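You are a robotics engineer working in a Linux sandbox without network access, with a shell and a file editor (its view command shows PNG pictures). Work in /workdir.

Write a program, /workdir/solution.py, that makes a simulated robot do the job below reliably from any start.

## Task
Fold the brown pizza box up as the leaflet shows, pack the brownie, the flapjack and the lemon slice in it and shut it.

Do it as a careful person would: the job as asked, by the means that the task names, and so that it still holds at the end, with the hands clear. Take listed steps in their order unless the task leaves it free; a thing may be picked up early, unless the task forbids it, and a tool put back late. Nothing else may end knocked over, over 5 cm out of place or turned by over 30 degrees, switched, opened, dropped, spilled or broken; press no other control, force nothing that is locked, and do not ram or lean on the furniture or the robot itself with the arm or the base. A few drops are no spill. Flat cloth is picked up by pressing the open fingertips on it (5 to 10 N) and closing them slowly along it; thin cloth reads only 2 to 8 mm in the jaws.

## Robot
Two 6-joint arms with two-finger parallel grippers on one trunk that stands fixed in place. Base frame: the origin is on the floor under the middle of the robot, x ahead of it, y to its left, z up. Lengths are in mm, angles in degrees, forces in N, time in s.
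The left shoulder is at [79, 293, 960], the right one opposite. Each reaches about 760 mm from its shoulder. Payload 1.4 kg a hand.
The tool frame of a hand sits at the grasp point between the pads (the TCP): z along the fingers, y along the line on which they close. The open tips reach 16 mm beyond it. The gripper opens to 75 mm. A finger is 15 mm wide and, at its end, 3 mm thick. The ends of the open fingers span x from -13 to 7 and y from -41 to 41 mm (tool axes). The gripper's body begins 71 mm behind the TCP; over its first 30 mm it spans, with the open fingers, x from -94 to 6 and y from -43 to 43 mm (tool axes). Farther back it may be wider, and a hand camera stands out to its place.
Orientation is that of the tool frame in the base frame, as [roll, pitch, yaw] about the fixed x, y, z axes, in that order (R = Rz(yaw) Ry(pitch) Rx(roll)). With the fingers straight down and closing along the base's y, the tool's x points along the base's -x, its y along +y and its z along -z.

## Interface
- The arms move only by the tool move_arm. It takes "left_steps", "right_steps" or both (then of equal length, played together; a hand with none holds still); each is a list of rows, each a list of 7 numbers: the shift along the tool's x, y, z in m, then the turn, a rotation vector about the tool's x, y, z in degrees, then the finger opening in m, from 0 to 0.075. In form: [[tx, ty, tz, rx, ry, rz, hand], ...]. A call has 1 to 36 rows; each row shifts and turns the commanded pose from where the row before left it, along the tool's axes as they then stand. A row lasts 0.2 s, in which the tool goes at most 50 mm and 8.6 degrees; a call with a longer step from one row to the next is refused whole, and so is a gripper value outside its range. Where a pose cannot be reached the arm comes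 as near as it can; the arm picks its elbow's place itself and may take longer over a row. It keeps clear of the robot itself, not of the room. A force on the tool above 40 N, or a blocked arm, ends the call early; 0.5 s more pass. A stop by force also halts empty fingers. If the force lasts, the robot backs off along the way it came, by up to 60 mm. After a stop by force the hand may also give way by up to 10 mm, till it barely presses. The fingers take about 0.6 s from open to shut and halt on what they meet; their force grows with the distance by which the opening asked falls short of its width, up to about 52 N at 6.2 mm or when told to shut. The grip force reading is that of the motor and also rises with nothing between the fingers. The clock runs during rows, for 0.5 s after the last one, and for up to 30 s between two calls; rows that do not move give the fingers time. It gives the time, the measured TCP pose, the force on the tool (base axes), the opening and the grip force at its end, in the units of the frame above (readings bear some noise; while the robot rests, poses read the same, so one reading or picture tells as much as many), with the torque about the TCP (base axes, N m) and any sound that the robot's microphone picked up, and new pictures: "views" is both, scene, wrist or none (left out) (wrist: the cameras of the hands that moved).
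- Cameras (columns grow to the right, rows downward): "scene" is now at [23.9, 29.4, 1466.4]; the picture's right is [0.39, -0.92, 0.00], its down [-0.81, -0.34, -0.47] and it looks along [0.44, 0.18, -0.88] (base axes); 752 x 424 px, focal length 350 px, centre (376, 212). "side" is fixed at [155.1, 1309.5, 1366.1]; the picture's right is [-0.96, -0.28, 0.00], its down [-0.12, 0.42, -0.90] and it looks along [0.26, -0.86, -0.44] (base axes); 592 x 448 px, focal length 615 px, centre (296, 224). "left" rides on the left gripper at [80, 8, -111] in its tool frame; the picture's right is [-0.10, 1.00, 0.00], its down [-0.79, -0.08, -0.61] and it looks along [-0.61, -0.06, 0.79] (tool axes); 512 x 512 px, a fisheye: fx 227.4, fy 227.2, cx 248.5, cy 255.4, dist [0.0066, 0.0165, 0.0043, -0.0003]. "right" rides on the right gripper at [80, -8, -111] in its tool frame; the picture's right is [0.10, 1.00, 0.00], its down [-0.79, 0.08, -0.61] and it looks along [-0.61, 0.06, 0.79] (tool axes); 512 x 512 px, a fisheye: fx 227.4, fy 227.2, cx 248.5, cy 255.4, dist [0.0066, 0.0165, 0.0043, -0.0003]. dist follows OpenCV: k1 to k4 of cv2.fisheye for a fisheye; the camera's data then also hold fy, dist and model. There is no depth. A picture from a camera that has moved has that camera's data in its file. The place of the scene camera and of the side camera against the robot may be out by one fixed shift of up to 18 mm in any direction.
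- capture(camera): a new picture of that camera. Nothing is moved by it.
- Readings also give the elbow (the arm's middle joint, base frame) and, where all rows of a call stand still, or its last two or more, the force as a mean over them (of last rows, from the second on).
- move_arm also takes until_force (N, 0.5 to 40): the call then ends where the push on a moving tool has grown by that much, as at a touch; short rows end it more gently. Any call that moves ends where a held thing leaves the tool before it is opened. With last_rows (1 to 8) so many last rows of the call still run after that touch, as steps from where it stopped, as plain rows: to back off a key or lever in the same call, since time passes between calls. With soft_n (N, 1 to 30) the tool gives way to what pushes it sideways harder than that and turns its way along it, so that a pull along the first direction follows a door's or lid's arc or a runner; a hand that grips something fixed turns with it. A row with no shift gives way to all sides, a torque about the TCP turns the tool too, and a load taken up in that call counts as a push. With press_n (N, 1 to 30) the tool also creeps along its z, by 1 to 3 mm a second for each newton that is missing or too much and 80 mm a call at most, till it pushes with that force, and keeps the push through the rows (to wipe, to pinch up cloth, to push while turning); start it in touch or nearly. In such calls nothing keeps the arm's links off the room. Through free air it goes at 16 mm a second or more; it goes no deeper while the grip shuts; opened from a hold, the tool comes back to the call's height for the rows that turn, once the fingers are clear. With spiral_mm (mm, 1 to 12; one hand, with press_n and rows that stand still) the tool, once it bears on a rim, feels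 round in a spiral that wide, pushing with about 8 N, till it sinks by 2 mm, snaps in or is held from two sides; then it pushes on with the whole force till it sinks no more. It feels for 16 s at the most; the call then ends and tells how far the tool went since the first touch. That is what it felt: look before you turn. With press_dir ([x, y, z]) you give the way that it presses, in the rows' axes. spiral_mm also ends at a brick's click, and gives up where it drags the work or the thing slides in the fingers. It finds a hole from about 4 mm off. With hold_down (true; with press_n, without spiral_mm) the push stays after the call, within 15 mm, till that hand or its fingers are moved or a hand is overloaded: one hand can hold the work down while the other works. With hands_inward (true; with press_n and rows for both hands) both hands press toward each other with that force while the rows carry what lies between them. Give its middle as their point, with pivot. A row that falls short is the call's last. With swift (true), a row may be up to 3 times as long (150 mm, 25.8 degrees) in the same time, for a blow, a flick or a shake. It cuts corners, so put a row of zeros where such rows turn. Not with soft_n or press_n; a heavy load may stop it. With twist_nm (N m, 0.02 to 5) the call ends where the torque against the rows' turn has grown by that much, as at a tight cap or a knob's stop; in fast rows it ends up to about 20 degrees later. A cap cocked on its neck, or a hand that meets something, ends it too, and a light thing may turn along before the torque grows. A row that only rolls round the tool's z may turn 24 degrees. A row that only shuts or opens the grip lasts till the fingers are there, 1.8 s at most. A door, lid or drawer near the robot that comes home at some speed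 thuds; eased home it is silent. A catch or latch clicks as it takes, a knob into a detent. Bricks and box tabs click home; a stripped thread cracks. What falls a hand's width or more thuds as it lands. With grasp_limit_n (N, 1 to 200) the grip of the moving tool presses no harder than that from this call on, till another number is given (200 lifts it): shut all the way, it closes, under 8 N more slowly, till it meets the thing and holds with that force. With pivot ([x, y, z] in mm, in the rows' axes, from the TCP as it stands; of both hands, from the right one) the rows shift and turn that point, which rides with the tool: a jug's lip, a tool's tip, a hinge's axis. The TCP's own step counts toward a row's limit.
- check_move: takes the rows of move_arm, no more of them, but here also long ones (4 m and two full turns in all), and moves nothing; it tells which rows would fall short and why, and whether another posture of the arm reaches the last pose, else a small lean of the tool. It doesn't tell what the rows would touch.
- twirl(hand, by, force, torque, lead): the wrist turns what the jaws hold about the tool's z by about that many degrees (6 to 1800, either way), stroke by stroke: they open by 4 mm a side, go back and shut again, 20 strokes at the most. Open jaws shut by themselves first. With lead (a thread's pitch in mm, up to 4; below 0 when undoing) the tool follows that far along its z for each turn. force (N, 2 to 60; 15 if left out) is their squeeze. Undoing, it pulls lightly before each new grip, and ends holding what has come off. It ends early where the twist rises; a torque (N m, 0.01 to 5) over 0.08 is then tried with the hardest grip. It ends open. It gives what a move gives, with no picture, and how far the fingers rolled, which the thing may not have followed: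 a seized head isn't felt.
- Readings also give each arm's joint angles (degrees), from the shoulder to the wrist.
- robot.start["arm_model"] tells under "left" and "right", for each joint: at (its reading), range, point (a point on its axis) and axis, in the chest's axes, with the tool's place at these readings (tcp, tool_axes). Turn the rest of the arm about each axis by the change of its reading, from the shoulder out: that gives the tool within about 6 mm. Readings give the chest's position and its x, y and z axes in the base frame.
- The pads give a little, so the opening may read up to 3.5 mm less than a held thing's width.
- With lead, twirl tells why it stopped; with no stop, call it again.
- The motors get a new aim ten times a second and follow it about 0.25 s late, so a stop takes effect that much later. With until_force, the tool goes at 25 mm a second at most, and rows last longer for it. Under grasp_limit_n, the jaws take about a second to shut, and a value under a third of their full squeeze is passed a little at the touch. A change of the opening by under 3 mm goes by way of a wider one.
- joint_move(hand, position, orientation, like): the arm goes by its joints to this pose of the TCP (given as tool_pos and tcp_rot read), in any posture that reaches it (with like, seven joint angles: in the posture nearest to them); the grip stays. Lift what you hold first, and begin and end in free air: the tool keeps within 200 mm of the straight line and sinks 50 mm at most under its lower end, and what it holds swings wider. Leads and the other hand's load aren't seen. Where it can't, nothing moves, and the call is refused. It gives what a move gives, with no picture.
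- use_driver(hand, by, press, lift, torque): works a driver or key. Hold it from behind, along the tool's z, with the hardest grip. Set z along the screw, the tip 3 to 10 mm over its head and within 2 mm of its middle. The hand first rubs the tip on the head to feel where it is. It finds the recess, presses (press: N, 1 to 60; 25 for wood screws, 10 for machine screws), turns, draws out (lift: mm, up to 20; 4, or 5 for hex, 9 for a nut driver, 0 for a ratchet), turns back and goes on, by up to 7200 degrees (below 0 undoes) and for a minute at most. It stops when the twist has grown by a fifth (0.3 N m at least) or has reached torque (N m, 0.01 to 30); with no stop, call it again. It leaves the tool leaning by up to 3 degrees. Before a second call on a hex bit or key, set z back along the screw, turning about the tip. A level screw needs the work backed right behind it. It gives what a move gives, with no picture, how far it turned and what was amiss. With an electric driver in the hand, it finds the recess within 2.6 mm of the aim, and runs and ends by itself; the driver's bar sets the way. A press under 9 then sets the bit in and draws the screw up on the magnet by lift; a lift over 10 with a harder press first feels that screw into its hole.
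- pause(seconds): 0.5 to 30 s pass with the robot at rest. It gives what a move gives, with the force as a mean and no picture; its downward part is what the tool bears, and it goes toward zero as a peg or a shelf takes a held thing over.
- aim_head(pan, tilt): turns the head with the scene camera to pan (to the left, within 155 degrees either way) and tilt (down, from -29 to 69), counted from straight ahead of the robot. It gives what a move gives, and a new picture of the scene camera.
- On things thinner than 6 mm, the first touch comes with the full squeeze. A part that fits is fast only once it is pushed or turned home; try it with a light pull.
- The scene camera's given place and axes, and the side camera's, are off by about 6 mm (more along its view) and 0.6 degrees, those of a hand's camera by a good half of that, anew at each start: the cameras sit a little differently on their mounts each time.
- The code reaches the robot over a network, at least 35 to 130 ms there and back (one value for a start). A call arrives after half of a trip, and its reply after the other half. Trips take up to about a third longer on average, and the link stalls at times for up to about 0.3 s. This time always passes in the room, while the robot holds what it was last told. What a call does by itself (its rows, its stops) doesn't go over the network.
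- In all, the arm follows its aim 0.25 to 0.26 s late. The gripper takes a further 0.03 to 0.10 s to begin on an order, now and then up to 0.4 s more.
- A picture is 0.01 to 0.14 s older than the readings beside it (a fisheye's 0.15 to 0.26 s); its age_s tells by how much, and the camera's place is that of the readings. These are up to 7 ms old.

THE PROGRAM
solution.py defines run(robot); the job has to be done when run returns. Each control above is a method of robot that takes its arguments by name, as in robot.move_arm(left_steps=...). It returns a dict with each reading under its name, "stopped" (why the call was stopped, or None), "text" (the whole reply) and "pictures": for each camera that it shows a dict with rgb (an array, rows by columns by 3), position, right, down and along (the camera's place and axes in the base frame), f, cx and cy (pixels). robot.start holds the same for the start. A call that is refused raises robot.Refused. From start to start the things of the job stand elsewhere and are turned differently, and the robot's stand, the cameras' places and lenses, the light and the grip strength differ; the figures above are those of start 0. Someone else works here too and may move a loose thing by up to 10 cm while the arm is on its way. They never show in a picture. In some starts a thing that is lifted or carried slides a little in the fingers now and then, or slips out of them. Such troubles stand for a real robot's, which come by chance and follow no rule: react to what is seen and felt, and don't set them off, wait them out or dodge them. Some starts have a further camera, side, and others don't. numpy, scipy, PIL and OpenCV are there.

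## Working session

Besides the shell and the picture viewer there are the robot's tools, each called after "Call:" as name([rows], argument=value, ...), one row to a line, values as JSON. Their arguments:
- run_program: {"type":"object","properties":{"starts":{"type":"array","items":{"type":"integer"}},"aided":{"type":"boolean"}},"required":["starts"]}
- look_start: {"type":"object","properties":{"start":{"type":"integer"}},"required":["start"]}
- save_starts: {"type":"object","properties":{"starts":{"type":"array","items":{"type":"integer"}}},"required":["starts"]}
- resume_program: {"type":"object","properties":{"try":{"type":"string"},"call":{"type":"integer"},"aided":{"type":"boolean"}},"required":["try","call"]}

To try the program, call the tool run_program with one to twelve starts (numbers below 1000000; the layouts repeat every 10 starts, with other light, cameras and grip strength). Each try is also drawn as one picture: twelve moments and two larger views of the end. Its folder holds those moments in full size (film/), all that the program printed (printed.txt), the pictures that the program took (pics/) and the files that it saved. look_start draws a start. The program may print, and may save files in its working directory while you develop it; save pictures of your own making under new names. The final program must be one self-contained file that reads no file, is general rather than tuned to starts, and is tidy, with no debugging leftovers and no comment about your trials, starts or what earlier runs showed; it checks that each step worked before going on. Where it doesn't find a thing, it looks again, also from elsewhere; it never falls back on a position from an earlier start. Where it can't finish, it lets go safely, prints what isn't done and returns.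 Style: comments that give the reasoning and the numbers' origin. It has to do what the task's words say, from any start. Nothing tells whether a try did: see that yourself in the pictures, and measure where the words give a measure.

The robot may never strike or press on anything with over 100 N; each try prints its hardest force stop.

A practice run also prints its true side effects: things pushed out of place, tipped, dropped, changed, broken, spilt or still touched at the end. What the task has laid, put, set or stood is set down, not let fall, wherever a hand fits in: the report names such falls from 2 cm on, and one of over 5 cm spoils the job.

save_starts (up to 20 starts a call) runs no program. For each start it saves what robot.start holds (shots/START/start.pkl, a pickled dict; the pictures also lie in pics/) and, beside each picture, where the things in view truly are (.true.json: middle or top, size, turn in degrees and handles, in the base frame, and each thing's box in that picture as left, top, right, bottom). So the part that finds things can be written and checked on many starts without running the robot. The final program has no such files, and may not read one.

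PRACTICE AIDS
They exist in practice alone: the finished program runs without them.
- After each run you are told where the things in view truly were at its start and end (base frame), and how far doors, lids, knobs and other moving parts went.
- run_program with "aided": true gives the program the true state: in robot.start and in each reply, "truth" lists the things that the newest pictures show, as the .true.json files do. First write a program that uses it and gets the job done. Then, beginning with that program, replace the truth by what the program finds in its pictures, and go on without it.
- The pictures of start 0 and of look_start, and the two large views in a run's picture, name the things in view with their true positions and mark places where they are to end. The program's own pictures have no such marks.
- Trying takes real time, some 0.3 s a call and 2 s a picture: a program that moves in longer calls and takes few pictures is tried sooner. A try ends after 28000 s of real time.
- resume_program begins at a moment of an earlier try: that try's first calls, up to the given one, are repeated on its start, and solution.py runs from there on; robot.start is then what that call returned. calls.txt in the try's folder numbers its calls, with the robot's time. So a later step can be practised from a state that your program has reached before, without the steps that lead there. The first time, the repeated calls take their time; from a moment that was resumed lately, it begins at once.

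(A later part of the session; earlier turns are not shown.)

```bash
cd /workdir/dev; cat h_cake.py i_run.py
```

```text
# ---------------------------------------------------------------- the cakes

GRASP = 8          # the fingers' ends above a cake's underside: the arm may be 4 mm off
LEAN = 10          # more, and the fingers' sloping backs would meet the far wall inside the box
OFF = 12           # for the same reason a cake is held so far from its middle, toward the camera
PACK_PLACE = (420, 15, 22)
SLOTS = (68, -54, 0)      # where the cakes go, from the box's middle toward the lid; the front leaves room for the flap


def cake_axes(yaw):
    """Jaws across a cake whose length lies along `yaw`; the camera is at the end that `yaw` points from."""
    return frame(-UP, -heading(yaw)) @ turn((0, -LEAN, 0))


def cake_grip(place, yaw, z):
    return vec(*place[:2], TABLE + z) - OFF * heading(yaw), cake_axes(yaw)


def patch(place, length=CAKE[0], width=CAKE[1]):
    """A rectangle on the table."""
    return place[:2] + np.array(whole([(length / 2, -width / 2), (length / 2, width / 2)])) @ turn(UP * place[2])[:2, :2].T


def apart(a, b):
    """The gap between two convex patches of the table, each given by its points; below 0 if they overlap."""
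    return max((q @ edges[:, :2].T + edges[:, 2]).min(0).max() for edges, q in ((ConvexHull(a).equations, b), (ConvexHull(b).equations, a)))


def footprint(box):
    return np.concatenate(box.corners())[:, :2]


class Packer(Lidder):
    taken = None       # the pose in which the right hand took the cake that it holds
    packed = ()        # the cakes that have been given a slot
    laid = ()          # those that have been set down in the box

    def grasp_yaw(self, x, y, yaw):
        """Of the two ways round to take a cake, the one that leaves more room, and that room: to the joints'
        limits, or from the hand's camera (110 mm behind the tip) to the robot's own stand."""
        def room(a):
            return min(x - (110 + OFF) * cosd(a) - 200, *(self.arms['right'].solve(*cake_grip((x, y), a, z))[1] for z in (5, 86)))
        best = max(yaw, yaw + 180, key=room)
        return best, room(best)

    def graspable(self, name, place=None, room=12, spare=0):
        """Whether the hand gets to a cake, and its open fingers down both sides of it. They span 76 mm at the
        height of a cake's top, and 100 mm at that of the box's walls."""
        place = self.cakes[name].place if place is None else place
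        span = patch(place, 44, 100)
        clear = (self.box.angles['front'] < 80 or apart(span, footprint(self.box)) > spare
                 or abs(self.box.local(np.c_[span, np.full(4, TABLE)])[:, :2]).max() < 88)
        return (clear and all(apart(patch(place, 44, 76), patch(cake.place)) > spare for n, cake in self.cakes.items() if n != name)
                and self.grasp_yaw(*place)[1] > room)

    def cake_in(self, view, cake, within):
        """The cake as a picture shows it, if it lies within so many mm of where it is thought to be."""
        # A wall in the shade has the brownie's colour.
        walls = [self.box] if cake.floor == TABLE and self.box.angles['front'] > 80 else []
        seen, score = search(cake, view, vec(*within), np.arange(-90, 90, 10), walls)
        LOG('   cake', cake.name, '%.2f' % score)   #D
        least = 0.5 if cake.floor == TABLE else 0.25      # in the box, a wall may hide a part of it
        return refine(seen, [view], {'place': (10, 10, 10)}, (4, 2, 1.5)) if score > least else None

    def find_cakes(self, *names):
        """Looks for cakes on the whole table: with the scene camera, then with the right hand's."""
        low, high = vec(self.edge, self.end), vec(780, 330)
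        self.park('right')
        for spot in (None, (400, -200), (550, -150), (420, 0)):
            if spot:
                self.move(right=self.look_way('right', vec(*spot, TABLE + 200)), rest=2)
            view = self.hand_view('right') if spot else self.scene_view()
            found = {name: self.cake_in(view, Cake(name, *(low + high) / 2, 0), (high - low) / 2) for name in names}
            self.cakes.update({name: cake for name, cake in found.items() if cake})
            for c in found.values(): c and versus(self, 'found', c)   #D
            names = [name for name in names if not found[name]]
            if not names:
                return
        raise Failed('the %s is nowhere to be seen' % names[0])

    def hover(self, name, way_for):
        """Brings the right hand over a cake, and follows it if the hand's camera shows it elsewhere."""
        for _ in range(3):
            cake = self.cakes[name]
            self.move(right=way_for(cake.place), rest=2)
            seen = self.cake_in(self.hand_view('right'), cake, (130, 130))
            if not seen:
                raise Failed('the %s is not where it was' % name)
            self.cakes[name] = seen
            versus(self, 'hover', seen)   #D
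            if seen.distance(cake.place) < 20:
                break
        return self.cakes[name].place

    def draw(self, name, goal):
        """Presses lightly on a cake that is too far off to be lifted, and draws it nearer."""
        def over(place):
            p = vec(*place[:2], TABLE + 80)
            return Way(p, hand_axes('right', p, self.least_lean('right', [p], 90), 0, 90), 0, free=True)
        place, z = self.hover(name, over), self.cakes[name].floor + CAKE[2]
        points = np.linspace((*place[:2], z), (*goal[:2], z), 9)
        lean = self.least_lean('right', [points[0] + 40 * UP], 90)
        axes = [hand_axes('right', p, lean, 0, 90) for p in points]
        points = [p + lowest(R) * UP for p, R in zip(points, axes)]
        self.move(right=Way(points[0] + 10 * UP, axes[0], speed=20))
        self.settle('right', within=2)
        self.move(right=[Way(points[0], axes[0], speed=4), Way(points[0], axes[0], push=-3 * UP)])
        self.move(right=[Way(p, R, push=3 * (0.5 * unit(p - o) - UP), speed=15) for p, o, R in zip(points[1:], points, axes[1:])])
        where(self, 'right', 'drawn')   #D
        self.move(right=[Way(points[-1], axes[-1]), Way(points[-1] + 70 * UP, axes[-1])])

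    def lift(self, name):
        def over(place, z=86, **more):
            return Way(*cake_grip(place, self.grasp_yaw(*place)[0], z), 64, **more)
        arm, was = self.arms['right'], self.cakes[name]
        place = self.hover(name, lambda place: over(place, free=True))
        if was.distance(place) > 25 and not self.graspable(name):
            raise Failed('the %s has been moved to where the fingers do not get round it' % name)
        self.move(right=[over(place, 60), over(place, 36)])
        self.settle('right', within=2)
        self.move(right=[over(place, GRASP + 6, speed=12), over(place, GRASP, speed=3)])
        self.settle('right', within=1.5)
        where(self, 'right', 'round')   #D
        self.play({'right': [(arm.told, 0.0)]}, rest=6, grasp_limit_n=12)
        fingers(self, 'right', 'cake')   #D
        self.taken = arm.aim
        if not 35 < arm.opening < 44:
            raise Failed('the fingers did not get the %s across its width' % name)
        self.move(right=[Way(arm.aim[0] + 12 * UP, arm.aim[1], speed=6), Way(arm.aim[0] + 80 * UP, arm.aim[1], speed=22)], rest=2, carrying=True)

    def bring_over(self, p, R):
        """Carries a cake at a height where it clears the box's walls (58 mm) by 2 cm."""
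        self.move(right=Way((*p[:2], TABLE + 88), R, speed=30, free=True), rest=2, carrying=True)
        self.settle('right', within=2)

    def set_down(self, p, R):
        self.move(right=[Way(p + 7 * UP, R, speed=12), Way(p, R, speed=3), Way(p, R, push=-1.2 * UP)], carrying=True)
        fingers(self, 'right', 'laid')   #D
        if self.miss('right')[2] > 11:      # half a cake's height
            raise Failed('something lies under the cake')
        self.let_go()

    def let_go(self):
        arm = self.arms['right']
        self.play({'right': [(arm.told, max(50.0, arm.opening + 5))]}, rest=3, grasp_limit_n=200)
        self.taken = None
        self.move(right=Way(arm.aim[0] + 30 * UP, arm.aim[1], speed=12))

    def put_down(self):
        """A cake that is still in the fingers goes back to where it was taken from."""
        arm = self.arms['right']
        if self.taken and 35 < arm.opening < 44:
            p, R = arm.pose()
            self.move(right=Way((*p[:2], TABLE + 88), R, speed=15))
            self.bring_over(*self.taken)
            self.set_down(*self.taken)
        elif self.taken:
            self.let_go()
        super().put_down()

    def free_spot(self, name, keep_out, drawn):
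        """A place for a cake where the fingers get round it, as near the table's corner as can be, so
        that there is room for the next. One that is drawn keeps its turn, needs a free way, and gets
        12 mm to spare, as it lags the fingers."""
        cake = self.cakes[name]
        others = [c.place for n, c in self.cakes.items() if n != name]
        spots = [vec(x, y, yaw) for x in np.arange(self.edge + 35, 560, 10) for y in np.arange(-290, -140, 10)
                 for yaw in ([cake.place[2]] if drawn else (90, 0))]
        for spot in sorted(spots, key=lambda s: cake.distance(s) if drawn else s[0] + 0.5 * abs(s[1] + 230) - s[2] / 3):
            ground = patch(spot)
            way = np.r_[ground, patch(cake.place)]
            if ((ground.min(0) > (self.edge + 10, self.end + 6)).all() and apart(ground, keep_out) > (0 if drawn else 15)
                    and all(apart(patch(spot, 104, 68), patch(other, 104, 68)) > 0 for other in others)
                    and not (drawn and any(apart(way, patch(other)) < min(4, apart(way[4:], patch(other)) - 2) for other in others))
                    and self.graspable(name, spot, *((22, 12) if drawn else (15, 0)))):
                return spot

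    def shift(self, name, spot):
        self.lift(name)
        p, R = cake_grip(spot, self.grasp_yaw(*spot)[0], GRASP)
        self.bring_over(p, R)
        self.set_down(p, R)

    def clear_cakes(self):
        """Moves any cake aside that lies where the box will be slid and folded."""
        places = np.linspace(self.sides_place(), np.add(EARS_PLACE, (0, -15, 0)), 4)
        keep_out = np.concatenate([footprint(Box(*place)) for place in places])
        self.park(*HANDS)
        for _ in range(9):
            self.find_cakes(*CAKES)
            names = sorted((n for n, c in self.cakes.items() if apart(patch(c.place), keep_out) < 6), key=lambda n: self.cakes[n].place[0])
            plans = [(n, not self.graspable(n), self.free_spot(n, keep_out, not self.graspable(n))) for n in names]
            plans = [plan for plan in plans if plan[2] is not None]
            LOG('clear', names, plans)   #D
            if not plans:
                return
            name, far, spot = plans[0]
            if self.attempt('moving the %s aside' % name, lambda: (self.draw if far else self.shift)(name, spot)):
                self.withdraw()

    def in_box(self, name):
        """A cake's place in the box's frame, or None if it lies outside."""
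        x, y, _ = self.box.local(vec(*self.cakes[name].place[:2], TABLE))
        return (x, y) if max(abs(x), abs(y)) < BASE_W else None

    def lay(self, name, y):
        """Puts the held cake across the box. A last look tells whether it has slid along the fingers, or the box has moved."""
        for _ in range(3):
            box = self.box
            self.bring_over(box.at(-22, y, 0), cake_axes(box.place[2]))
            view, (p, R) = self.hand_view('right'), self.arms['right'].pose()
            self.box = self.seen_in(view)
            if self.box.distance(box.place) < 15:
                break
        along = np.arange(10, 100)
        own = sample(view.coloured(name), view.pixels(p - GRASP * UP + along[:, None] * unit(R[:, 0] * (1, 1, 0))))
        slid = along[np.cumsum(2 * own - 1).argmax()] - CAKE[0] / 2
        LOG('   slid', slid)   #D
        if abs(slid + OFF) > 22:
            raise Failed('the %s has slid in the fingers' % name)
        # Beyond x = -12 the fingers' sloping backs would meet the far wall.
        p, R = self.box.at(min(slid - 4, -12), y, FACE + GRASP), cake_axes(self.box.place[2])
        induce(self, 'drop')   #D
        self.move(right=Way(p + 62 * UP, R, speed=10), carrying=True)
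        self.settle('right', within=3)
        self.set_down(p, R)
        self.cakes[name] = Cake(name, *(p - slid * self.box.R[:, 0])[:2], self.box.place[2], TABLE + CARD)
        self.laid += (name,)

    def shove(self, name, slot):
        """The open fingers need room beside a cake, so the last way to the front or the back wall is a push."""
        (x, y), s, R = self.in_box(name), np.sign(slot), cake_axes(self.box.place[2])

        def way(y, z, **more):
            return Way(self.box.at(min(x, -12), y, FACE + z), R, **more)
        if self.arms['right'].aim[0][2] > TABLE + 60:
            self.move(right=way(y - 34 * s, 80, gap=0, free=True))
        self.move(right=[way(y - 34 * s, 38, gap=0), way(y - 34 * s, 9, speed=12), way(slot - 24 * s, 9, speed=5),
                         way(slot - 42 * s, 9), way(slot - 42 * s, 38)])

    def look_for(self, name):
        """Looks into the box for a cake and for those before it; then round the table, if it is not there."""
        before, view = self.box, self.look(hand='right')
        for n in self.packed:
            seen = self.cake_in(view, Cake(n, *self.box.place, TABLE + CARD), (76, 76))
            if seen:
                self.cakes[n] = seen
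                versus(self, 'inside', seen)   #D
            elif n != name:      # hidden behind a wall; it goes where the box goes
                x, y, yaw = self.cakes[n].place
                self.cakes[n].place = vec(*self.box.at(*before.local(vec(x, y, TABLE)))[:2], yaw + self.box.place[2] - before.place[2])
        if not (seen and self.in_box(name)):
            self.find_cakes(name, *(n for n in CAKES if n not in self.packed))

    def in_the_way(self, name):
        """Whether the lid's wings or its flap, which come down 85 mm from the middle, would land on a cake."""
        corners = self.box.local(np.c_[patch(self.cakes[name].place), np.full(4, TABLE)])
        return abs(corners[:, 0]).max() > 82 or corners[:, 1].min() < -84

    def pack_one(self, name, slot):
        def short():
            return np.sign(slot) * (slot - self.in_box(name)[1]) > 12

        def step():
            # One that has slipped into the box may lie askew, so it is taken up again if there is room.
            if not self.in_box(name) or name not in self.laid and self.graspable(name):
                if not self.graspable(name):
                    spot = self.free_spot(name, footprint(self.box), True)
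                    return self.draw(name, vec(430, -200) if spot is None else spot)
                middle = np.mean([(self.in_box(n) or (0, 0))[1] for n in CAKES if n != name])
                self.lift(name)
                self.lay(name, 36 * np.sign(slot) or middle)
            elif self.in_the_way(name):
                return self.draw(name, self.box.at(-4, max(self.in_box(name)[1], SLOTS[1] + 4), 0))
            if slot:
                self.shove(name, slot)
            self.move(right=Way(self.arms['right'].aim[0] + 50 * UP, self.arms['right'].aim[1]))

        def done():
            return self.in_box(name) and (name in self.laid or not self.graspable(name)) and not short() and not self.in_the_way(name)
        self.insist('packing the ' + name, done, step, lambda: self.look_for(name), 8)

    def pack(self):
        def step():
            self.take_wall()
            self.carry(*PACK_PLACE)
            self.leave_wall()
            self.park(*HANDS)
        self.insist('bringing the box to the cakes', lambda: self.box.distance(PACK_PLACE) < 30, step, lambda: self.look(hand='right'))
        self.find_cakes(*(n for n in CAKES if n not in self.packed))
        mark(self, 'M')   #D
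        for k, slot in enumerate(SLOTS):
            if k == len(self.packed):      # the nearest goes first, which makes room for drawing the far ones in
                self.packed += (min((n for n in CAKES if n not in self.packed),
                                    key=lambda n: (not self.graspable(n), np.hypot(*(self.cakes[n].place[:2] - (430, -200))))),)
            self.pack_one(self.packed[k], slot)
        mark(self, 'M1')   #D


# ---------------------------------------------------------------- the job

# Each step with the number of goes that it gets; those with one go repeat their own parts till they have worked.
STEPS = (('find the box', Packer.get_ready, 3),
         ('make room for folding', Packer.clear_cakes, 3),
         ('slide the flat box into reach', Packer.place_blank, 3),
         ('fold the sides up', Packer.fold_sides, 1),
         ('fold the ears in', Packer.fold_ears, 1),
         ('roll the front wall over the ears', Packer.fold_front, 1),
         ('raise the back wall and the lid', Packer.raise_back, 1),
         ("fold in the lid's wings and flap", Packer.fold_lid_edges, 1),
         ('pack the cakes', Packer.pack, 1),
         ('shut the lid', Packer.shut, 1))


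def run(robot):
    job = Packer(robot)
    job = make(Packer, robot)   #D
    for k, (what, step, goes) in enumerate(STEPS):
        if k < getattr(job, 'stage', 0): continue   #D
        job.stage = k   #D
        if RESUME and k == 5 and job.curl() > 5: job.look_at_front()   #D
        if k == STOP: return   #D
        if not any(job.attempt(what, lambda: step(job)) for _ in range(goes)):
            print('Not done:', '; '.join(what for what, _, _ in STEPS[k:]))
            return
        job.stage = k + 1; mark(job, 'K%d' % (k + 1))   #D
    print('The box is folded, packed and shut.')
```

```bash
cd /workdir/dev; cat c_see.py d_job0.py
```

```text
# ---------------------------------------------------------------- seeing

# Colours as the logs of red over blue ("warmth") and of red over green: light and shade leave these as they are.
COLOURS = {'grey': (0, 0), 'card': (0.42, 0.16), 'brownie': (0.42, 0.28), 'flapjack': (0.93, 0.32), 'lemon slice': (1.04, 0.13)}
CAKES = ('brownie', 'flapjack', 'lemon slice')
WARM = 0.22      # half way from grey to card


class View:
    """A picture with its camera's place p and axes R (columns: right, down, along)."""

    def __init__(self, picture):
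        self.lens = {k: v for k, v in picture.items() if k in ('f', 'fy', 'cx', 'cy', 'dist')}
        self.lens['cx'] -= 0.5       # the arrays count from a pixel's middle, the lens from its corner
        self.lens['cy'] -= 0.9
        self.p = vec(*picture['position'])
        self.R = Rotation.from_matrix(np.c_[picture['right'], picture['down'], picture['along']]).as_matrix()
        self.rgb = gaussian_filter(np.asarray(picture['rgb'], np.float32), (0.6, 0.6, 0))
        # Most bright things in view (table, wall, leaflet) are grey, which tells the exposure and the colour cast.
        logs = np.log(self.rgb + 4)
        logs -= np.median(logs[logs[..., 2] > np.percentile(logs[..., 2], 85)], 0)
        self.blue, self.hue = logs[..., 2], logs[..., :1] - logs[..., :0:-1]
        self.warmth = self.hue[..., 0]
        dark = (self.blue < -0.8) & (self.warmth < 0.15)      # the hands, and what is in their way
        self.robot = cv2.dilate(cv2.morphologyEx(dark.astype(np.float32), cv2.MORPH_OPEN, np.ones((3, 3))), np.ones((5, 5)))

    def coloured(self, name):
        """Where the picture has a thing's colour."""
        hue = gaussian_filter(self.hue, (0.8, 0.8, 0))
        off = {n: np.linalg.norm((hue - c) * (1, 2), axis=2) for n, c in COLOURS.items()}
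        return np.float32((off[name] == np.min(list(off.values()), 0)) & (off[name] < 0.3))

    def pixels(self, P):
        x, y, z = np.moveaxis((P - self.p) @ self.R, -1, 0)
        L = self.lens
        if 'dist' in L:
            r = np.hypot(x, y) + 1e-9
            t = np.arctan2(r, z)
            s = t * np.polyval([*L['dist'][::-1], 1], t * t) / r
        else:
            s = 1 / np.maximum(z, 1e-3)
        return np.stack([L['cx'] + L['f'] * x * s, L['cy'] + L.get('fy', L['f']) * y * s], -1)

    def ray(self, u, v):
        L = self.lens
        x, y = (u - L['cx']) / L['f'], (v - L['cy']) / L.get('fy', L['f'])
        if 'dist' not in L:
            return self.R @ unit((x, y, 1))
        t = r = np.hypot(x, y) + 1e-9
        for _ in range(12):
            t = r / np.polyval([*L['dist'][::-1], 1], t * t)
        return self.R @ vec(np.sin(t) * x / r, np.sin(t) * y / r, np.cos(t))

    def shows(self, uv):
        h, w = self.warmth.shape
        ok = (uv[..., 0] > 4) & (uv[..., 0] < w - 5) & (uv[..., 1] > 4) & (uv[..., 1] < h - 5)
        if 'dist' in self.lens:
            ok &= np.hypot(uv[..., 0] - self.lens['cx'], uv[..., 1] - self.lens['cy']) < 248
        return ok


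def sample(image, uv):
    return map_coordinates(image, [uv[..., 1], uv[..., 0]], order=1, mode='nearest')


def rims(thing, sides, pick):
    """Outline points in the room, each on the given side of its face's thickness."""
    R, t = thing.poses()
    face = thing.faces.face[pick]
    return np.einsum('nij,nj->ni', R[face], thing.faces.at[pick] + sides[:, None] * UP) + t[face]


class Outline:
    """Where a camera should see a thing's faces end in front of something else."""

    def __init__(self, thing, view, only=None):
        faces = thing.faces
        R, t = thing.poses()
        pick = np.nonzero(np.isin(faces.face, range(len(R)) if only is None else only))[0]
        P, N = rims(thing, np.zeros(len(pick)), pick), R[faces.face[pick], :, 2]
        O = np.einsum('nij,nj->ni', R[faces.face[pick]], faces.out[pick])
        w = np.cross(P - view.p, np.cross(N, O))
        w *= (np.where(np.sum(w * O, 1) < 0, -1, 1) / (np.linalg.norm(w, axis=1) + 1e-9))[:, None]
        sides = faces.half * np.sign(np.sum(w * N, 1))
        P = P + sides[:, None] * N
        # A ray just outside the outline has to pass every face, or meet it well behind.
        rays = P + 1.5 * w - view.p
        behind = np.full(len(P), np.inf)
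        for Rk, tk, hull in zip(R, t, faces.hulls):
            eye, d = (view.p - tk) @ Rk, rays @ Rk
            far = -eye[2] / np.where(abs(d[:, 2]) < 1e-9, 1e-9, d[:, 2])
            inside = ((eye[:2] + far[:, None] * d[:, :2]) @ hull[:, :2].T + hull[:, 2] < 0.5).all(1)
            behind = np.where(inside & (far > 0), np.minimum(behind, (far - 1) * np.linalg.norm(rays, axis=1)), behind)
        uv = view.pixels(P)
        keep = (behind > 12) & view.shows(uv)
        self.view, self.pick, self.sides, self.uv = view, pick[keep], sides[keep], uv[keep]
        self.clear = np.isinf(behind[keep])
        along = view.pixels(P[keep] + np.cross(N, O)[keep]) - self.uv
        self.m = np.c_[along[:, 1], -along[:, 0]] / (np.linalg.norm(along, axis=1)[:, None] + 1e-9)
        self.m *= np.where(np.sum(self.m * (view.pixels((P + w)[keep]) - self.uv), 1) < 0, -1, 1)[:, None]

    def steps(self, reach):
        """The best step across the outline within so many pixels: its place, its height, and whether
        the thing shows there at all. Card and cakes are darker in blue than the table, and a cut
        edge is darker than the card behind it."""
        view, s = self.view, np.arange(-reach - 3.5, reach + 3.51, 0.5)
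        X = self.uv[:, None] + s[None, :, None] * self.m[:, None]
        along = self.m[:, None, ::-1] * (1.5, -1.5)
        blue = sum(sample(view.blue, X + k * along) for k in (-1, 0, 1)) / 3
        warm = sample(view.warmth, X)
        inner, outer = warm[:, :-12], warm[:, 12:]
        score = (blue[:, 8:-4] - blue[:, 4:-8]) * (inner > WARM) * np.where(self.clear[:, None], inner - outer > 0.15, outer > WARM)
        k, rows = (np.minimum(score, 0.25 + 0.3 * score) * (1 - 0.3 * (s[6:-6] / (reach + 1)) ** 2)).argmax(1), np.arange(len(X))
        k = k.clip(1, score.shape[1] - 2)
        a, b, c = score[rows, k - 1], score[rows, k], score[rows, k + 1]
        d = s[6:-6][k] + np.clip(0.25 * (a - c) / np.minimum(a - 2 * b + c, -1e-6), -0.5, 0.5)
        hidden = sample(view.robot, self.uv) > 0.3
        return self.uv + d[:, None] * self.m, np.where(hidden, 0, b), ~hidden


def agreement(thing, views, only=None, reach=1.0):
    """Of the outline's points that show, how many have an edge under them, and how many there are."""
    found = [Outline(thing, view, only).steps(reach) for view in views]
    return sum(np.clip(height / 0.16, 0, 1).sum() for _, height, _ in found), sum(shown.sum() for _, _, shown in found)


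def refine(thing, views, spread, reaches=(6, 3, 1.5), only=None):
    """Fits a thing's place and some of its angles to the edges in the pictures. `spread` tells by how
    much each of them may be off: 'place' (x, y, yaw), or a crease."""
    names = [n for n in spread if n != 'place']
    start = np.r_[thing.place, [thing.angles[n] for n in names]]
    size = np.r_[spread['place'], [spread[n] for n in names]]

    def posed(x):
        return thing.moved(x[:3], **dict(zip(names, x[3:])))
    x = start
    for reach in reaches:
        marks = []
        for view in views:
            line = Outline(posed(x), view, only)
            found, height, _ = line.steps(reach)
            ok = height > 0.1
            marks.append((view, line.sides[ok], line.pick[ok], found[ok], line.m[ok] * np.where(line.clear[ok], 1, 0.5)[:, None]))

        def misfit(x):
            now = posed(x)
            return np.concatenate([np.sum((view.pixels(rims(now, sides, pick)) - found) * m, 1)
                                   for view, sides, pick, found, m in marks] + [(x - start) / size])
        x = least_squares(misfit, x, loss='cauchy', f_scale=max(0.5, reach / 4), x_scale=size, max_nfev=25).x
    return posed(x)


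def scan(box, views, name, least=0):
    """Tries a crease at all angles, the front and the back wall together with the creases that hang on
    them. The likeliest few are fitted, and that is kept whose edges are then best seen."""
    # Unless the inner wall is right in, the front wall springs back by 40 degrees or more.
    tries = {'front': [dict(front=a, top=b / 2, inner=b / 2) for a in range(0, 51, 5) for b in range(0, 121, 10)]
             + [dict(front=90, top=80, inner=100)],
             'back': [dict(back=a, lid=b) for a in range(0, 96, 6) for b in range(0, 97, 4)]
             }.get(name, [{name: a} for a in range(least, 88 if 'side' in name else 125 if 'ear' in name else 100, 3)])

    def merit(box, reach=1.5):
        hits, count = agreement(box, views, family(name), reach)
        return hits - 0.45 * count
    boxes = [box.moved(**angles) for angles in tries]
    if len(tries[0]) > 1:
        spread = {'place': (3, 3, 2), **dict.fromkeys(tries[0], 5.0)}
        boxes = [refine(b, views, spread, (4, 2)) for b in sorted(boxes, key=lambda b: merit(b, 4))[-5:]]
    return max(boxes, key=merit)


CELL = 3.0      # mm a pixel in pictures of the table from straight above


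def from_above(view, low, high):
    """Points of a patch of the table, where they lie in the picture, and whether they show."""
    x, y = np.meshgrid(np.arange(low[0], high[0], CELL), np.arange(low[1], high[1], CELL))
    P = np.stack([x, y, np.full_like(x, TABLE)], -1)
    uv = view.pixels(P)
    return P, uv, view.shows(uv) & ((P - view.p) @ view.R[:, 2] > 0)


def shadow(thing, view, low, shape, grow=0.0):
    """The part of a patch of the table that a thing hides from a camera."""
    mask = np.zeros(shape, np.uint8)
    for P in thing.corners():
        d = P - view.p
        d[:, 2] = np.minimum(d[:, 2], -30)
        flat = view.p[:2] + d[:, :2] * ((TABLE - view.p[2]) / d[:, 2:])
        cv2.fillPoly(mask, [np.round((flat - low) / CELL * 16).astype(np.int32)], 1, shift=4)
    return cv2.distanceTransform(1 - mask, cv2.DIST_L2, 3) * CELL <= grow


def search(thing, view, within, turns, others=()):
    """Slides the thing's shape over the table, at each of the turns. Returns the best place and a score
    of 1 at most: how much of a 12 mm rim inside its outline is dark or brown, and outside it is not,
    times the share of its middle that has its colour."""
    size = 12 * CELL + max(np.linalg.norm(P[:, :2] - thing.place[:2], axis=1).max() + 1.5 * (P[:, 2].max() - TABLE) for P in thing.corners())
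    low = thing.place[:2] - size
    P, uv, shown = from_above(view, low - within, low + 2 * size + within)
    solid = np.float32((view.warmth > WARM) | (view.blue < -0.55))
    if thing.name == 'card':      # cakes count as part of the box, since they may lie in it
        own = np.float32(view.warmth > WARM)
    else:                         # for a cake, card and the other cakes count as ground
        own = view.coloured(thing.name)
        solid *= 1 - cv2.morphologyEx(sum(view.coloured(n) for n in ('card', *CAKES) if n != thing.name), cv2.MORPH_OPEN, np.ones((5, 5)))
    shown &= sample(view.robot * (1 - cv2.dilate(own, np.ones((9, 9)))), uv) < 0.5
    for other in others:
        shown &= ~shadow(other, view, low - within, shown.shape, 6)
    solid, own = (2 * sample(solid, uv) - 1) * shown, np.where(shown, sample(own, uv), 0.3)

    def mean(image, weight):
        return cv2.matchTemplate(np.float32(image), np.float32(weight / abs(weight).sum()), cv2.TM_CCORR)
    best = (-np.inf, None)
    for spin in turns:
        mask = shadow(thing.moved(thing.place + (0, 0, spin)), view, low, (int(2 * size / CELL),) * 2).astype(np.uint8)
        inside, outside = (cv2.distanceTransform(m, cv2.DIST_L2, 3) * CELL for m in (mask, 1 - mask))
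        score = mean(solid, np.where(mask, inside < 13, -1.0 * (outside < 13))) * np.minimum(1.4 * mean(own, 1.0 * (inside > 9)), 1)
        row, column = np.unravel_index(score.argmax(), score.shape)
        if score.max() > best[0]:
            best = score.max(), thing.moved(thing.place + (*(vec(column, row) * CELL - within), spin))
    return best[1], best[0]


def table_edges(view):
    """The x of the table's near edge and the y of its right end: long straight steps from grey up to white."""
    P, uv, shown = from_above(view, (170, -650), (700, 500))
    blue = sample(view.blue, uv)
    grey = shown & (sample(view.warmth, uv) < WARM)

    def edge(blue, grey):
        step = np.clip(blue[:, 4:] - blue[:, :-4], 0, 0.3) * (grey[:, 4:] & grey[:, :-4] & (blue[:, 4:] > -0.35))
        return gaussian_filter(step.sum(0), 1).argmax() + 2
    near = edge(blue, grey)
    return P[0, near, 0], P[edge(blue[:200, near:].T, grey[:200, near:].T), 0, 1]


def fit_camera(view, box, shift, spin, reaches):
    """Moves a camera, which may be out by so many mm and degrees, until the flat blank's outline falls
    on its picture. Returns the fit's information matrix, or None where the outline is not there."""
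    prior = np.repeat((shift, spin), 3) / 0.3      # against a scatter of 0.3 pixels
    start, x = (view.p, view.R), np.zeros(6)

    def place(x):
        view.p, view.R = start[0] + x[:3], turn(x[3:]) @ start[1]
    for reach in reaches:
        line = Outline(box, view)
        found, height, _ = line.steps(reach)
        ok = height > 0.15
        P = rims(box, line.sides[ok], line.pick[ok])

        def misfit(x):
            place(x)
            return np.r_[np.sum((view.pixels(P) - found[ok]) * line.m[ok], 1), x / prior]
        fit = least_squares(misfit, x, loss='cauchy', f_scale=max(0.5, reach / 6))
        x = fit.x
        place(x)
    if np.sum(abs(fit.fun[:-6]) < 0.7) < max(70, 0.65 * ok.sum()):
        place(np.zeros(6))
        return None
    return fit.jac.T @ fit.jac


def tip_offset(view, p, R, gap):
    """How far the fingers' ends lie from where the camera's data put them (tool axes).
    Each finger's end is the topmost point of a dark shape; it is the corner at x = 7."""
    rays = []
    half = gap / 2 + 1.5
    for s in (-1, 1):
        guess = view.pixels(p + R @ vec(7, s * half, 16))
        u, v = np.meshgrid(np.arange(-14, 14, 0.25), np.arange(-14, 14, 0.25))
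        grey = sample(view.rgb[..., 0], np.stack([u + guess[0], v + guess[1]], -1))
        dark, light = np.percentile(grey, 3), np.median(grey[:40])
        shape = grey < (dark + light) / 2
        count, label = cv2.connectedComponents(shape.astype(np.uint8))
        if light < 1.7 * dark or not shape[-1].any():
            return None
        shape = label == np.bincount(label[-1][shape[-1]]).argmax()
        top = np.nonzero(shape.any(1))[0][0]
        if top < 4 or top > 96:
            return None
        rays.append(view.ray(guess[0] + u[top:top + 4][shape[top:top + 4]].mean(), guess[1] + v[top, 0]))
    far = np.linalg.lstsq(np.c_[-rays[0], rays[1]], 2 * half * R[:, 1], rcond=None)[0]
    return R.T @ (view.p + (far[0] * rays[0] + far[1] * rays[1]) / 2 - p) - vec(7, 0, 16)


# How far an arm's faults may be expected to go: joint zeros, base, camera (degrees and mm).
FAULT_SIZE = vec(1.5, 1.5, 1.5, 2.5, 2, 2.5, 6, 6, 6, 1, 1, 1, 4, 4, 4, 1, 1, 2)


def calibrate(arms, places, sightings):
    """Fits both arms' faults, and the places where the blank has lain, to the hand cameras' views of it."""
    def misfit(x):
        boxes, out = [Box(*place) for place in x[36:].reshape(-1, 3)], []
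        for hand, q, way, (lens_p, lens_R), k, (p_in_box, R_in_box), weight in sightings:
            p, R = arms[hand].mount(q, way, x[:18] if hand == 'left' else x[18:36])
            out.append(weight @ np.r_[p + R @ lens_p - boxes[k].at(*p_in_box), turn_of(R @ lens_R @ (boxes[k].R @ R_in_box).T)])
        return np.r_[np.ravel(out), x[:36] / np.tile(FAULT_SIZE, 2), (x[36:] - np.ravel(places)) / 30]

    fit = least_squares(misfit, np.r_[arms['left'].fault, arms['right'].fault, np.ravel(places)], loss='soft_l1', f_scale=2, ftol=1e-4)
    arms['left'].fault, arms['right'].fault = fit.x[:18], fit.x[18:36]
    LOG('resid', fit.fun[:6 * len(sightings)].reshape(-1, 6).std(0))   #D
    return list(fit.x[36:].reshape(-1, 3))


# ---------------------------------------------------------------- looking about

def heading(deg):
    return vec(cosd(deg), sind(deg), 0)


def outward(hand, p):
    return unit((np.asarray(p) - (60, 300 * SIDE[hand], 0)) * (1, 1, 0))


def hand_axes(hand, p, out=0.0, aside=0.0, roll=0.0):
    """Fingers down at p, leaning away from the shoulder by `out`, to the left by `aside`, and rolled."""
    e = outward(hand, p)
    z = np.tan(np.radians(out)) * e + np.tan(np.radians(aside)) * np.cross(UP, e) - UP
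    return frame(z, -e) @ turn(UP * roll)


# Postures for the survey, spread over those of the work: the tip's place from the blank's middle
# (ahead, toward the hand's own side, up), then the hand's lean, lean aside and roll.
POSTURES = ((-60, 60, 150, 5, 0, 0), (-20, -10, 100, 30, -20, 50), (-40, 100, 110, 10, 20, -50),
            (0, 0, 200, 5, 0, 0), (20, 40, 90, 35, 20, 0), (-80, 20, 90, -5, -15, -20), (-50, -30, 120, 25, 10, 60))


class Eyes(Body):
    """Adds the cameras, and what they have shown."""

    def __init__(self, robot):
        super().__init__(robot)
        self.box, self.cakes = None, {}
        self.pin = None                # the hand that holds the box down, its pose and its force
        self.scene = None              # the scene camera's pose, once it has been checked against the hands'
        self.sightings, self.places, self.tips = [], [], {h: [] for h in HANDS}

    def hand_view(self, hand):
        """A picture from a hand's camera, placed by what is known of the arm's faults."""
        arm = self.arms[hand]
        view = View(self.call('capture', camera=hand)['pictures'][hand])
        _, _, p, R = links(hand, arm.q)
        view.mount = R.T @ (view.p - p), R.T @ view.R
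        p, R = arm.mount(arm.q, arm.way, arm.fault)
        view.p, view.R, view.tool = p + R @ view.mount[0], R @ view.mount[1], (p, R)
        keep(self, view, hand)   #D
        return view

    def scene_view(self):
        view = View(self.call('capture', camera='scene')['pictures']['scene'])
        view.p, view.R = self.scene or (view.p, view.R)
        keep(self, view, 'scene')   #D
        return view

    def park_way(self, hand):
        p = vec(270, 430 * SIDE[hand], 960)
        return Way(p, hand_axes(hand, p, 5), speed=45, free=True)

    def park(self, *hands):
        self.move(**{h: self.park_way(h) for h in hands})

    def look_way(self, hand, p, out=5.0, aside=0.0, roll=0.0):
        """Open fingers over p, so that the camera sees what lies there; nearer and more aslant if need be."""
        for lean in np.arange(out, 60, 2):
            R = hand_axes(hand, p, lean, aside, roll)
            if self.arms[hand].solve(p, R)[1] > 14:
                break
            p = p - 8 * outward(hand, p)
        return Way(p, R, 75, speed=45, free=True)

    def find_blank(self):
        """The flat blank in the scene camera's picture. The head turns only if it is not there."""
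        for turned in (None, (25, 55), (-10, 55), (8, 45)):
            if turned:
                self.call('aim_head', pan=turned[0], tilt=turned[1])
                self.scene = None
            view = self.scene_view()
            blank, score = search(Box(480, 150, 0), view, vec(220, 320), np.arange(-60, 61, 5))
            if score > 0.35:
                return refine(blank, [view], {'place': (20, 20, 10)}, (4, 2, 1.5)), view
        raise Failed('the flat box is nowhere to be seen')

    def sight(self, hand, way):
        """Looks at the blank from one posture and notes where that puts the camera and the fingers."""
        arm = self.arms[hand]
        self.move(**{hand: way}, rest=2)
        view = self.hand_view(hand)
        tip = tip_offset(view, *view.tool, arm.opening)
        if tip is not None:
            self.tips[hand].append(tip)
        fits = []
        # The blank's straight edges lie so close together that a fit may settle on the wrong ones: two starts are tried.
        for blank in (self.box, search(self.box, view, vec(75, 75), np.arange(-12, 13, 3))[0]):
            seen = copy.copy(view)
            info = fit_camera(seen, blank, 20, 6, (22, 14, 8, 5, 3))
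            hits, count = agreement(blank, [seen])
            if info is not None and hits > 0.62 * count:
                fits.append((hits / count, info, (blank.local(seen.p), blank.R.T @ seen.R)))
        LOG(hand, 'tip', tip, 'fit', [round(f[0], 2) for f in fits])   #D
        if fits:
            _, info, pose = max(fits, key=lambda fit: fit[0])
            # A picture's own scatter (half a pixel), and what the arm's model cannot follow.
            spread = np.linalg.inv(info) * 0.25 + np.diag(vec(0.4, 0.4, 0.4, 0.1, 0.1, 0.1) ** 2)
            self.sightings.append((hand, arm.q.copy(), arm.way.copy(), view.mount, len(self.places) - 1,
                                   pose, np.linalg.inv(np.linalg.cholesky(spread))))

    def survey(self, postures):
        """Each hand looks at the flat blank, whose shape is known, from several postures. That gives the
        arms' faults, and then the scene camera's. It counts only if the blank lay still meanwhile."""
        self.park(*HANDS)
        self.box = self.find_blank()[0]
        for _ in range(3):
            self.places.append(self.box.place)
            old = len(self.sightings)
            for hand, s in SIDE.items():
                for x, y, z, out, aside, roll in postures:
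                    self.sight(hand, self.look_way(hand, self.box.at(0, 0, z) + (x, s * y, 0), out, s * aside, s * roll))
                p, R = self.arms[hand].aim
                self.move(**{hand: [Way(p + 40 * UP, R), self.park_way(hand)]})
            self.box, view = self.find_blank()
            if self.box.distance(self.places[-1]) > 3:
                del self.sightings[old:]
            elif all(sum(s[0] == h for s in self.sightings) > 1 and self.tips[h] for h in HANDS):
                break
        else:
            raise Failed('the hand cameras do not find the flat box')
        self.places = calibrate(self.arms, self.places, self.sightings)
        for hand, arm in self.arms.items():
            # The pads' rounded ends reach 2 mm beyond the corner that the camera sees.
            arm.fingers = np.median(self.tips[hand], 0) + 2 * UP
            arm.aim = arm.pose(arm.aim_q + PLAY * arm.way)
        self.box.place = self.places[-1]
        if fit_camera(view, self.box, 15, 0.8, (12, 6, 3, 2)) is not None:
            self.scene = view.p, view.R
        self.edge, self.end = table_edges(view)
        gauge(self)   #D

    def get_ready(self):
        """From this pose of the head the scene camera sees the whole of the table that is in reach."""
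        self.park(*HANDS)
        self.call('aim_head', pan=8, tilt=58)
        self.scene = None
        self.survey(POSTURES[:3])

    def fit_box(self, views, unsure=()):
        """The box as the pictures show it, or None. `unsure` are creases that may stand at any angle."""
        best, most, angles = None, 0, self.box.angles
        # Till the roll holds them, standing sides may have been pushed outward, though not flat.
        least = {n: 51 for n in ('side+', 'side-') if angles[n] > 40 and angles['front'] < 80}
        unsure = {**least, **dict.fromkeys(unsure, 0)}
        rock = {'rock': 3.0} if angles['rock'] else {}
        found = search(self.box, views[0], vec(130, 130), np.arange(-24, 25, 4))[0]
        sure = [k for k in range(len(PANELS)) if not any(k in family(name) for name in unsure)]
        for box in [found] if self.box.distance(found.place) < 8 else [self.box, found]:
            box = refine(box, views, {'place': (10, 10, 5), **rock}, (8, 4), sure)
            for name in unsure:
                box = scan(box, views, name, unsure[name])
            # The roll holds the sides and the ears; till then they may give, as the back and the lid do after it.
            loose = ('back', 'lid') if box.angles['front'] > 80 else [n for n in CREASES if abs(box.angles[n]) > 5]
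            box = refine(box, views, {'place': (5, 5, 3), **rock, **dict.fromkeys(loose, 3.0), **dict.fromkeys(unsure, 5.0)}, (4, 2, 1.5))
            hits, count = agreement(box, views)
            LOG('   fit', round(hits), count)   #D
            if hits > max(most, 0.4 * count, 40):
                best, most, box.sure = box, hits, hits / count
        return best

    def look(self, *unsure, hand='left', y=25.0, also=()):
        """Looks down on the box, from elsewhere if that does not show it, and takes over what is seen."""
        for shift in ((0, 0, 0), (-50, 50 * SIDE[hand], 20), (-50, -50, 20)):
            self.move(**{hand: self.look_way(hand, self.box.at(0, y * SIDE[hand], 195) + shift)}, rest=2)
            view = self.hand_view(hand)
            box = self.fit_box([view, *also], unsure)
            if box:
                self.box = box
                versus(self, 'look')   #D
                self.park(hand)
                return view
        raise Failed('the box is not where it was')

    def seen_in(self, view):
        """The box, with its creases as they are known, where a picture shows it; the old one if that fits better."""
        seen = refine(search(self.box, view, vec(130, 130), np.arange(-24, 25, 6))[0], [view], {'place': (10, 10, 5)}, (8, 4, 2))
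        near = refine(self.box, [view], {'place': (6, 6, 3)}, (8, 4, 2))
        LOG('   confirm', seen.place - self.box.place, near.place - self.box.place, [round(agreement(b, [view])[0]) for b in (seen, near, self.box)])   #D
        return max((self.box, near, seen), key=lambda box: agreement(box, [view])[0] / (1.25 if box is seen else 1))

    def confirm(self, hand):
        """A last look from just above: someone may have moved the box while the hand was on its way.
        The two hands' cameras may disagree by 8 mm or so, which is no cause for alarm."""
        seen = self.seen_in(self.hand_view(hand))
        if self.box.distance(seen.place) > 15:
            self.box = seen
            raise Failed('the box has been moved')
        return seen

    def put_down(self):
        """Sets down what the hands hold up, before they let go of it."""

    def draw_back(self, hand):
        """Lets go and rises clear of the box, toward the hand's own shoulder."""
        arm = self.arms[hand]
        p, R = arm.pose()
        if np.linalg.norm(p - self.park_way(hand).p) < 20:
            return
        if arm.opening > arm.gap + 1:
            self.release(hand, Way(p, R, min(arm.opening + 30, 75)), grasp_limit_n=200)
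        rise = [Way(p + z * UP - 0.2 * z * outward(hand, p), R, speed=20) for z in range(20, 121, 20)]
        self.move(**{hand: [w for w in rise if w.p[2] < TABLE + 220 and arm.solve(w.p, R)[1] > 5] + [self.park_way(hand)]})

    def withdraw(self):
        """Takes both hands safely off the work. Where one is in the other's way, that one goes on the second round."""
        hands = HANDS[::-1] if self.pin and self.pin[0] == HANDS[0] else HANDS      # one that holds the box down goes last
        self.pin = None
        for step, *hand in [(self.put_down,)] + [(self.draw_back, hand) for hand in hands * 2]:
            try:
                step(*hand)
            except (Failed, self.robot.Refused) as why:
                print('drawing back:', why)
                LOG('!! drawing back', why)   #D

    def attempt(self, what, step):
        """Whether a step runs to its end. If it does not, the hands are drawn back."""
        try:
            step()
            return True
        except (Failed, self.robot.Refused) as why:
            print('%s: %s' % (what, why))
            LOG('!!', what, why)   #D
            self.withdraw()
            return False

    def insist(self, what, done, step, check, tries=6):
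        """Does a step, looks, and does it again until the look shows that it has worked."""
        for _ in range(tries):
            if done():
                return
            self.attempt(what, step)
            if not self.attempt('checking on ' + what, check):
                check()
        if not done():
            raise Failed(what + ' did not work')
```

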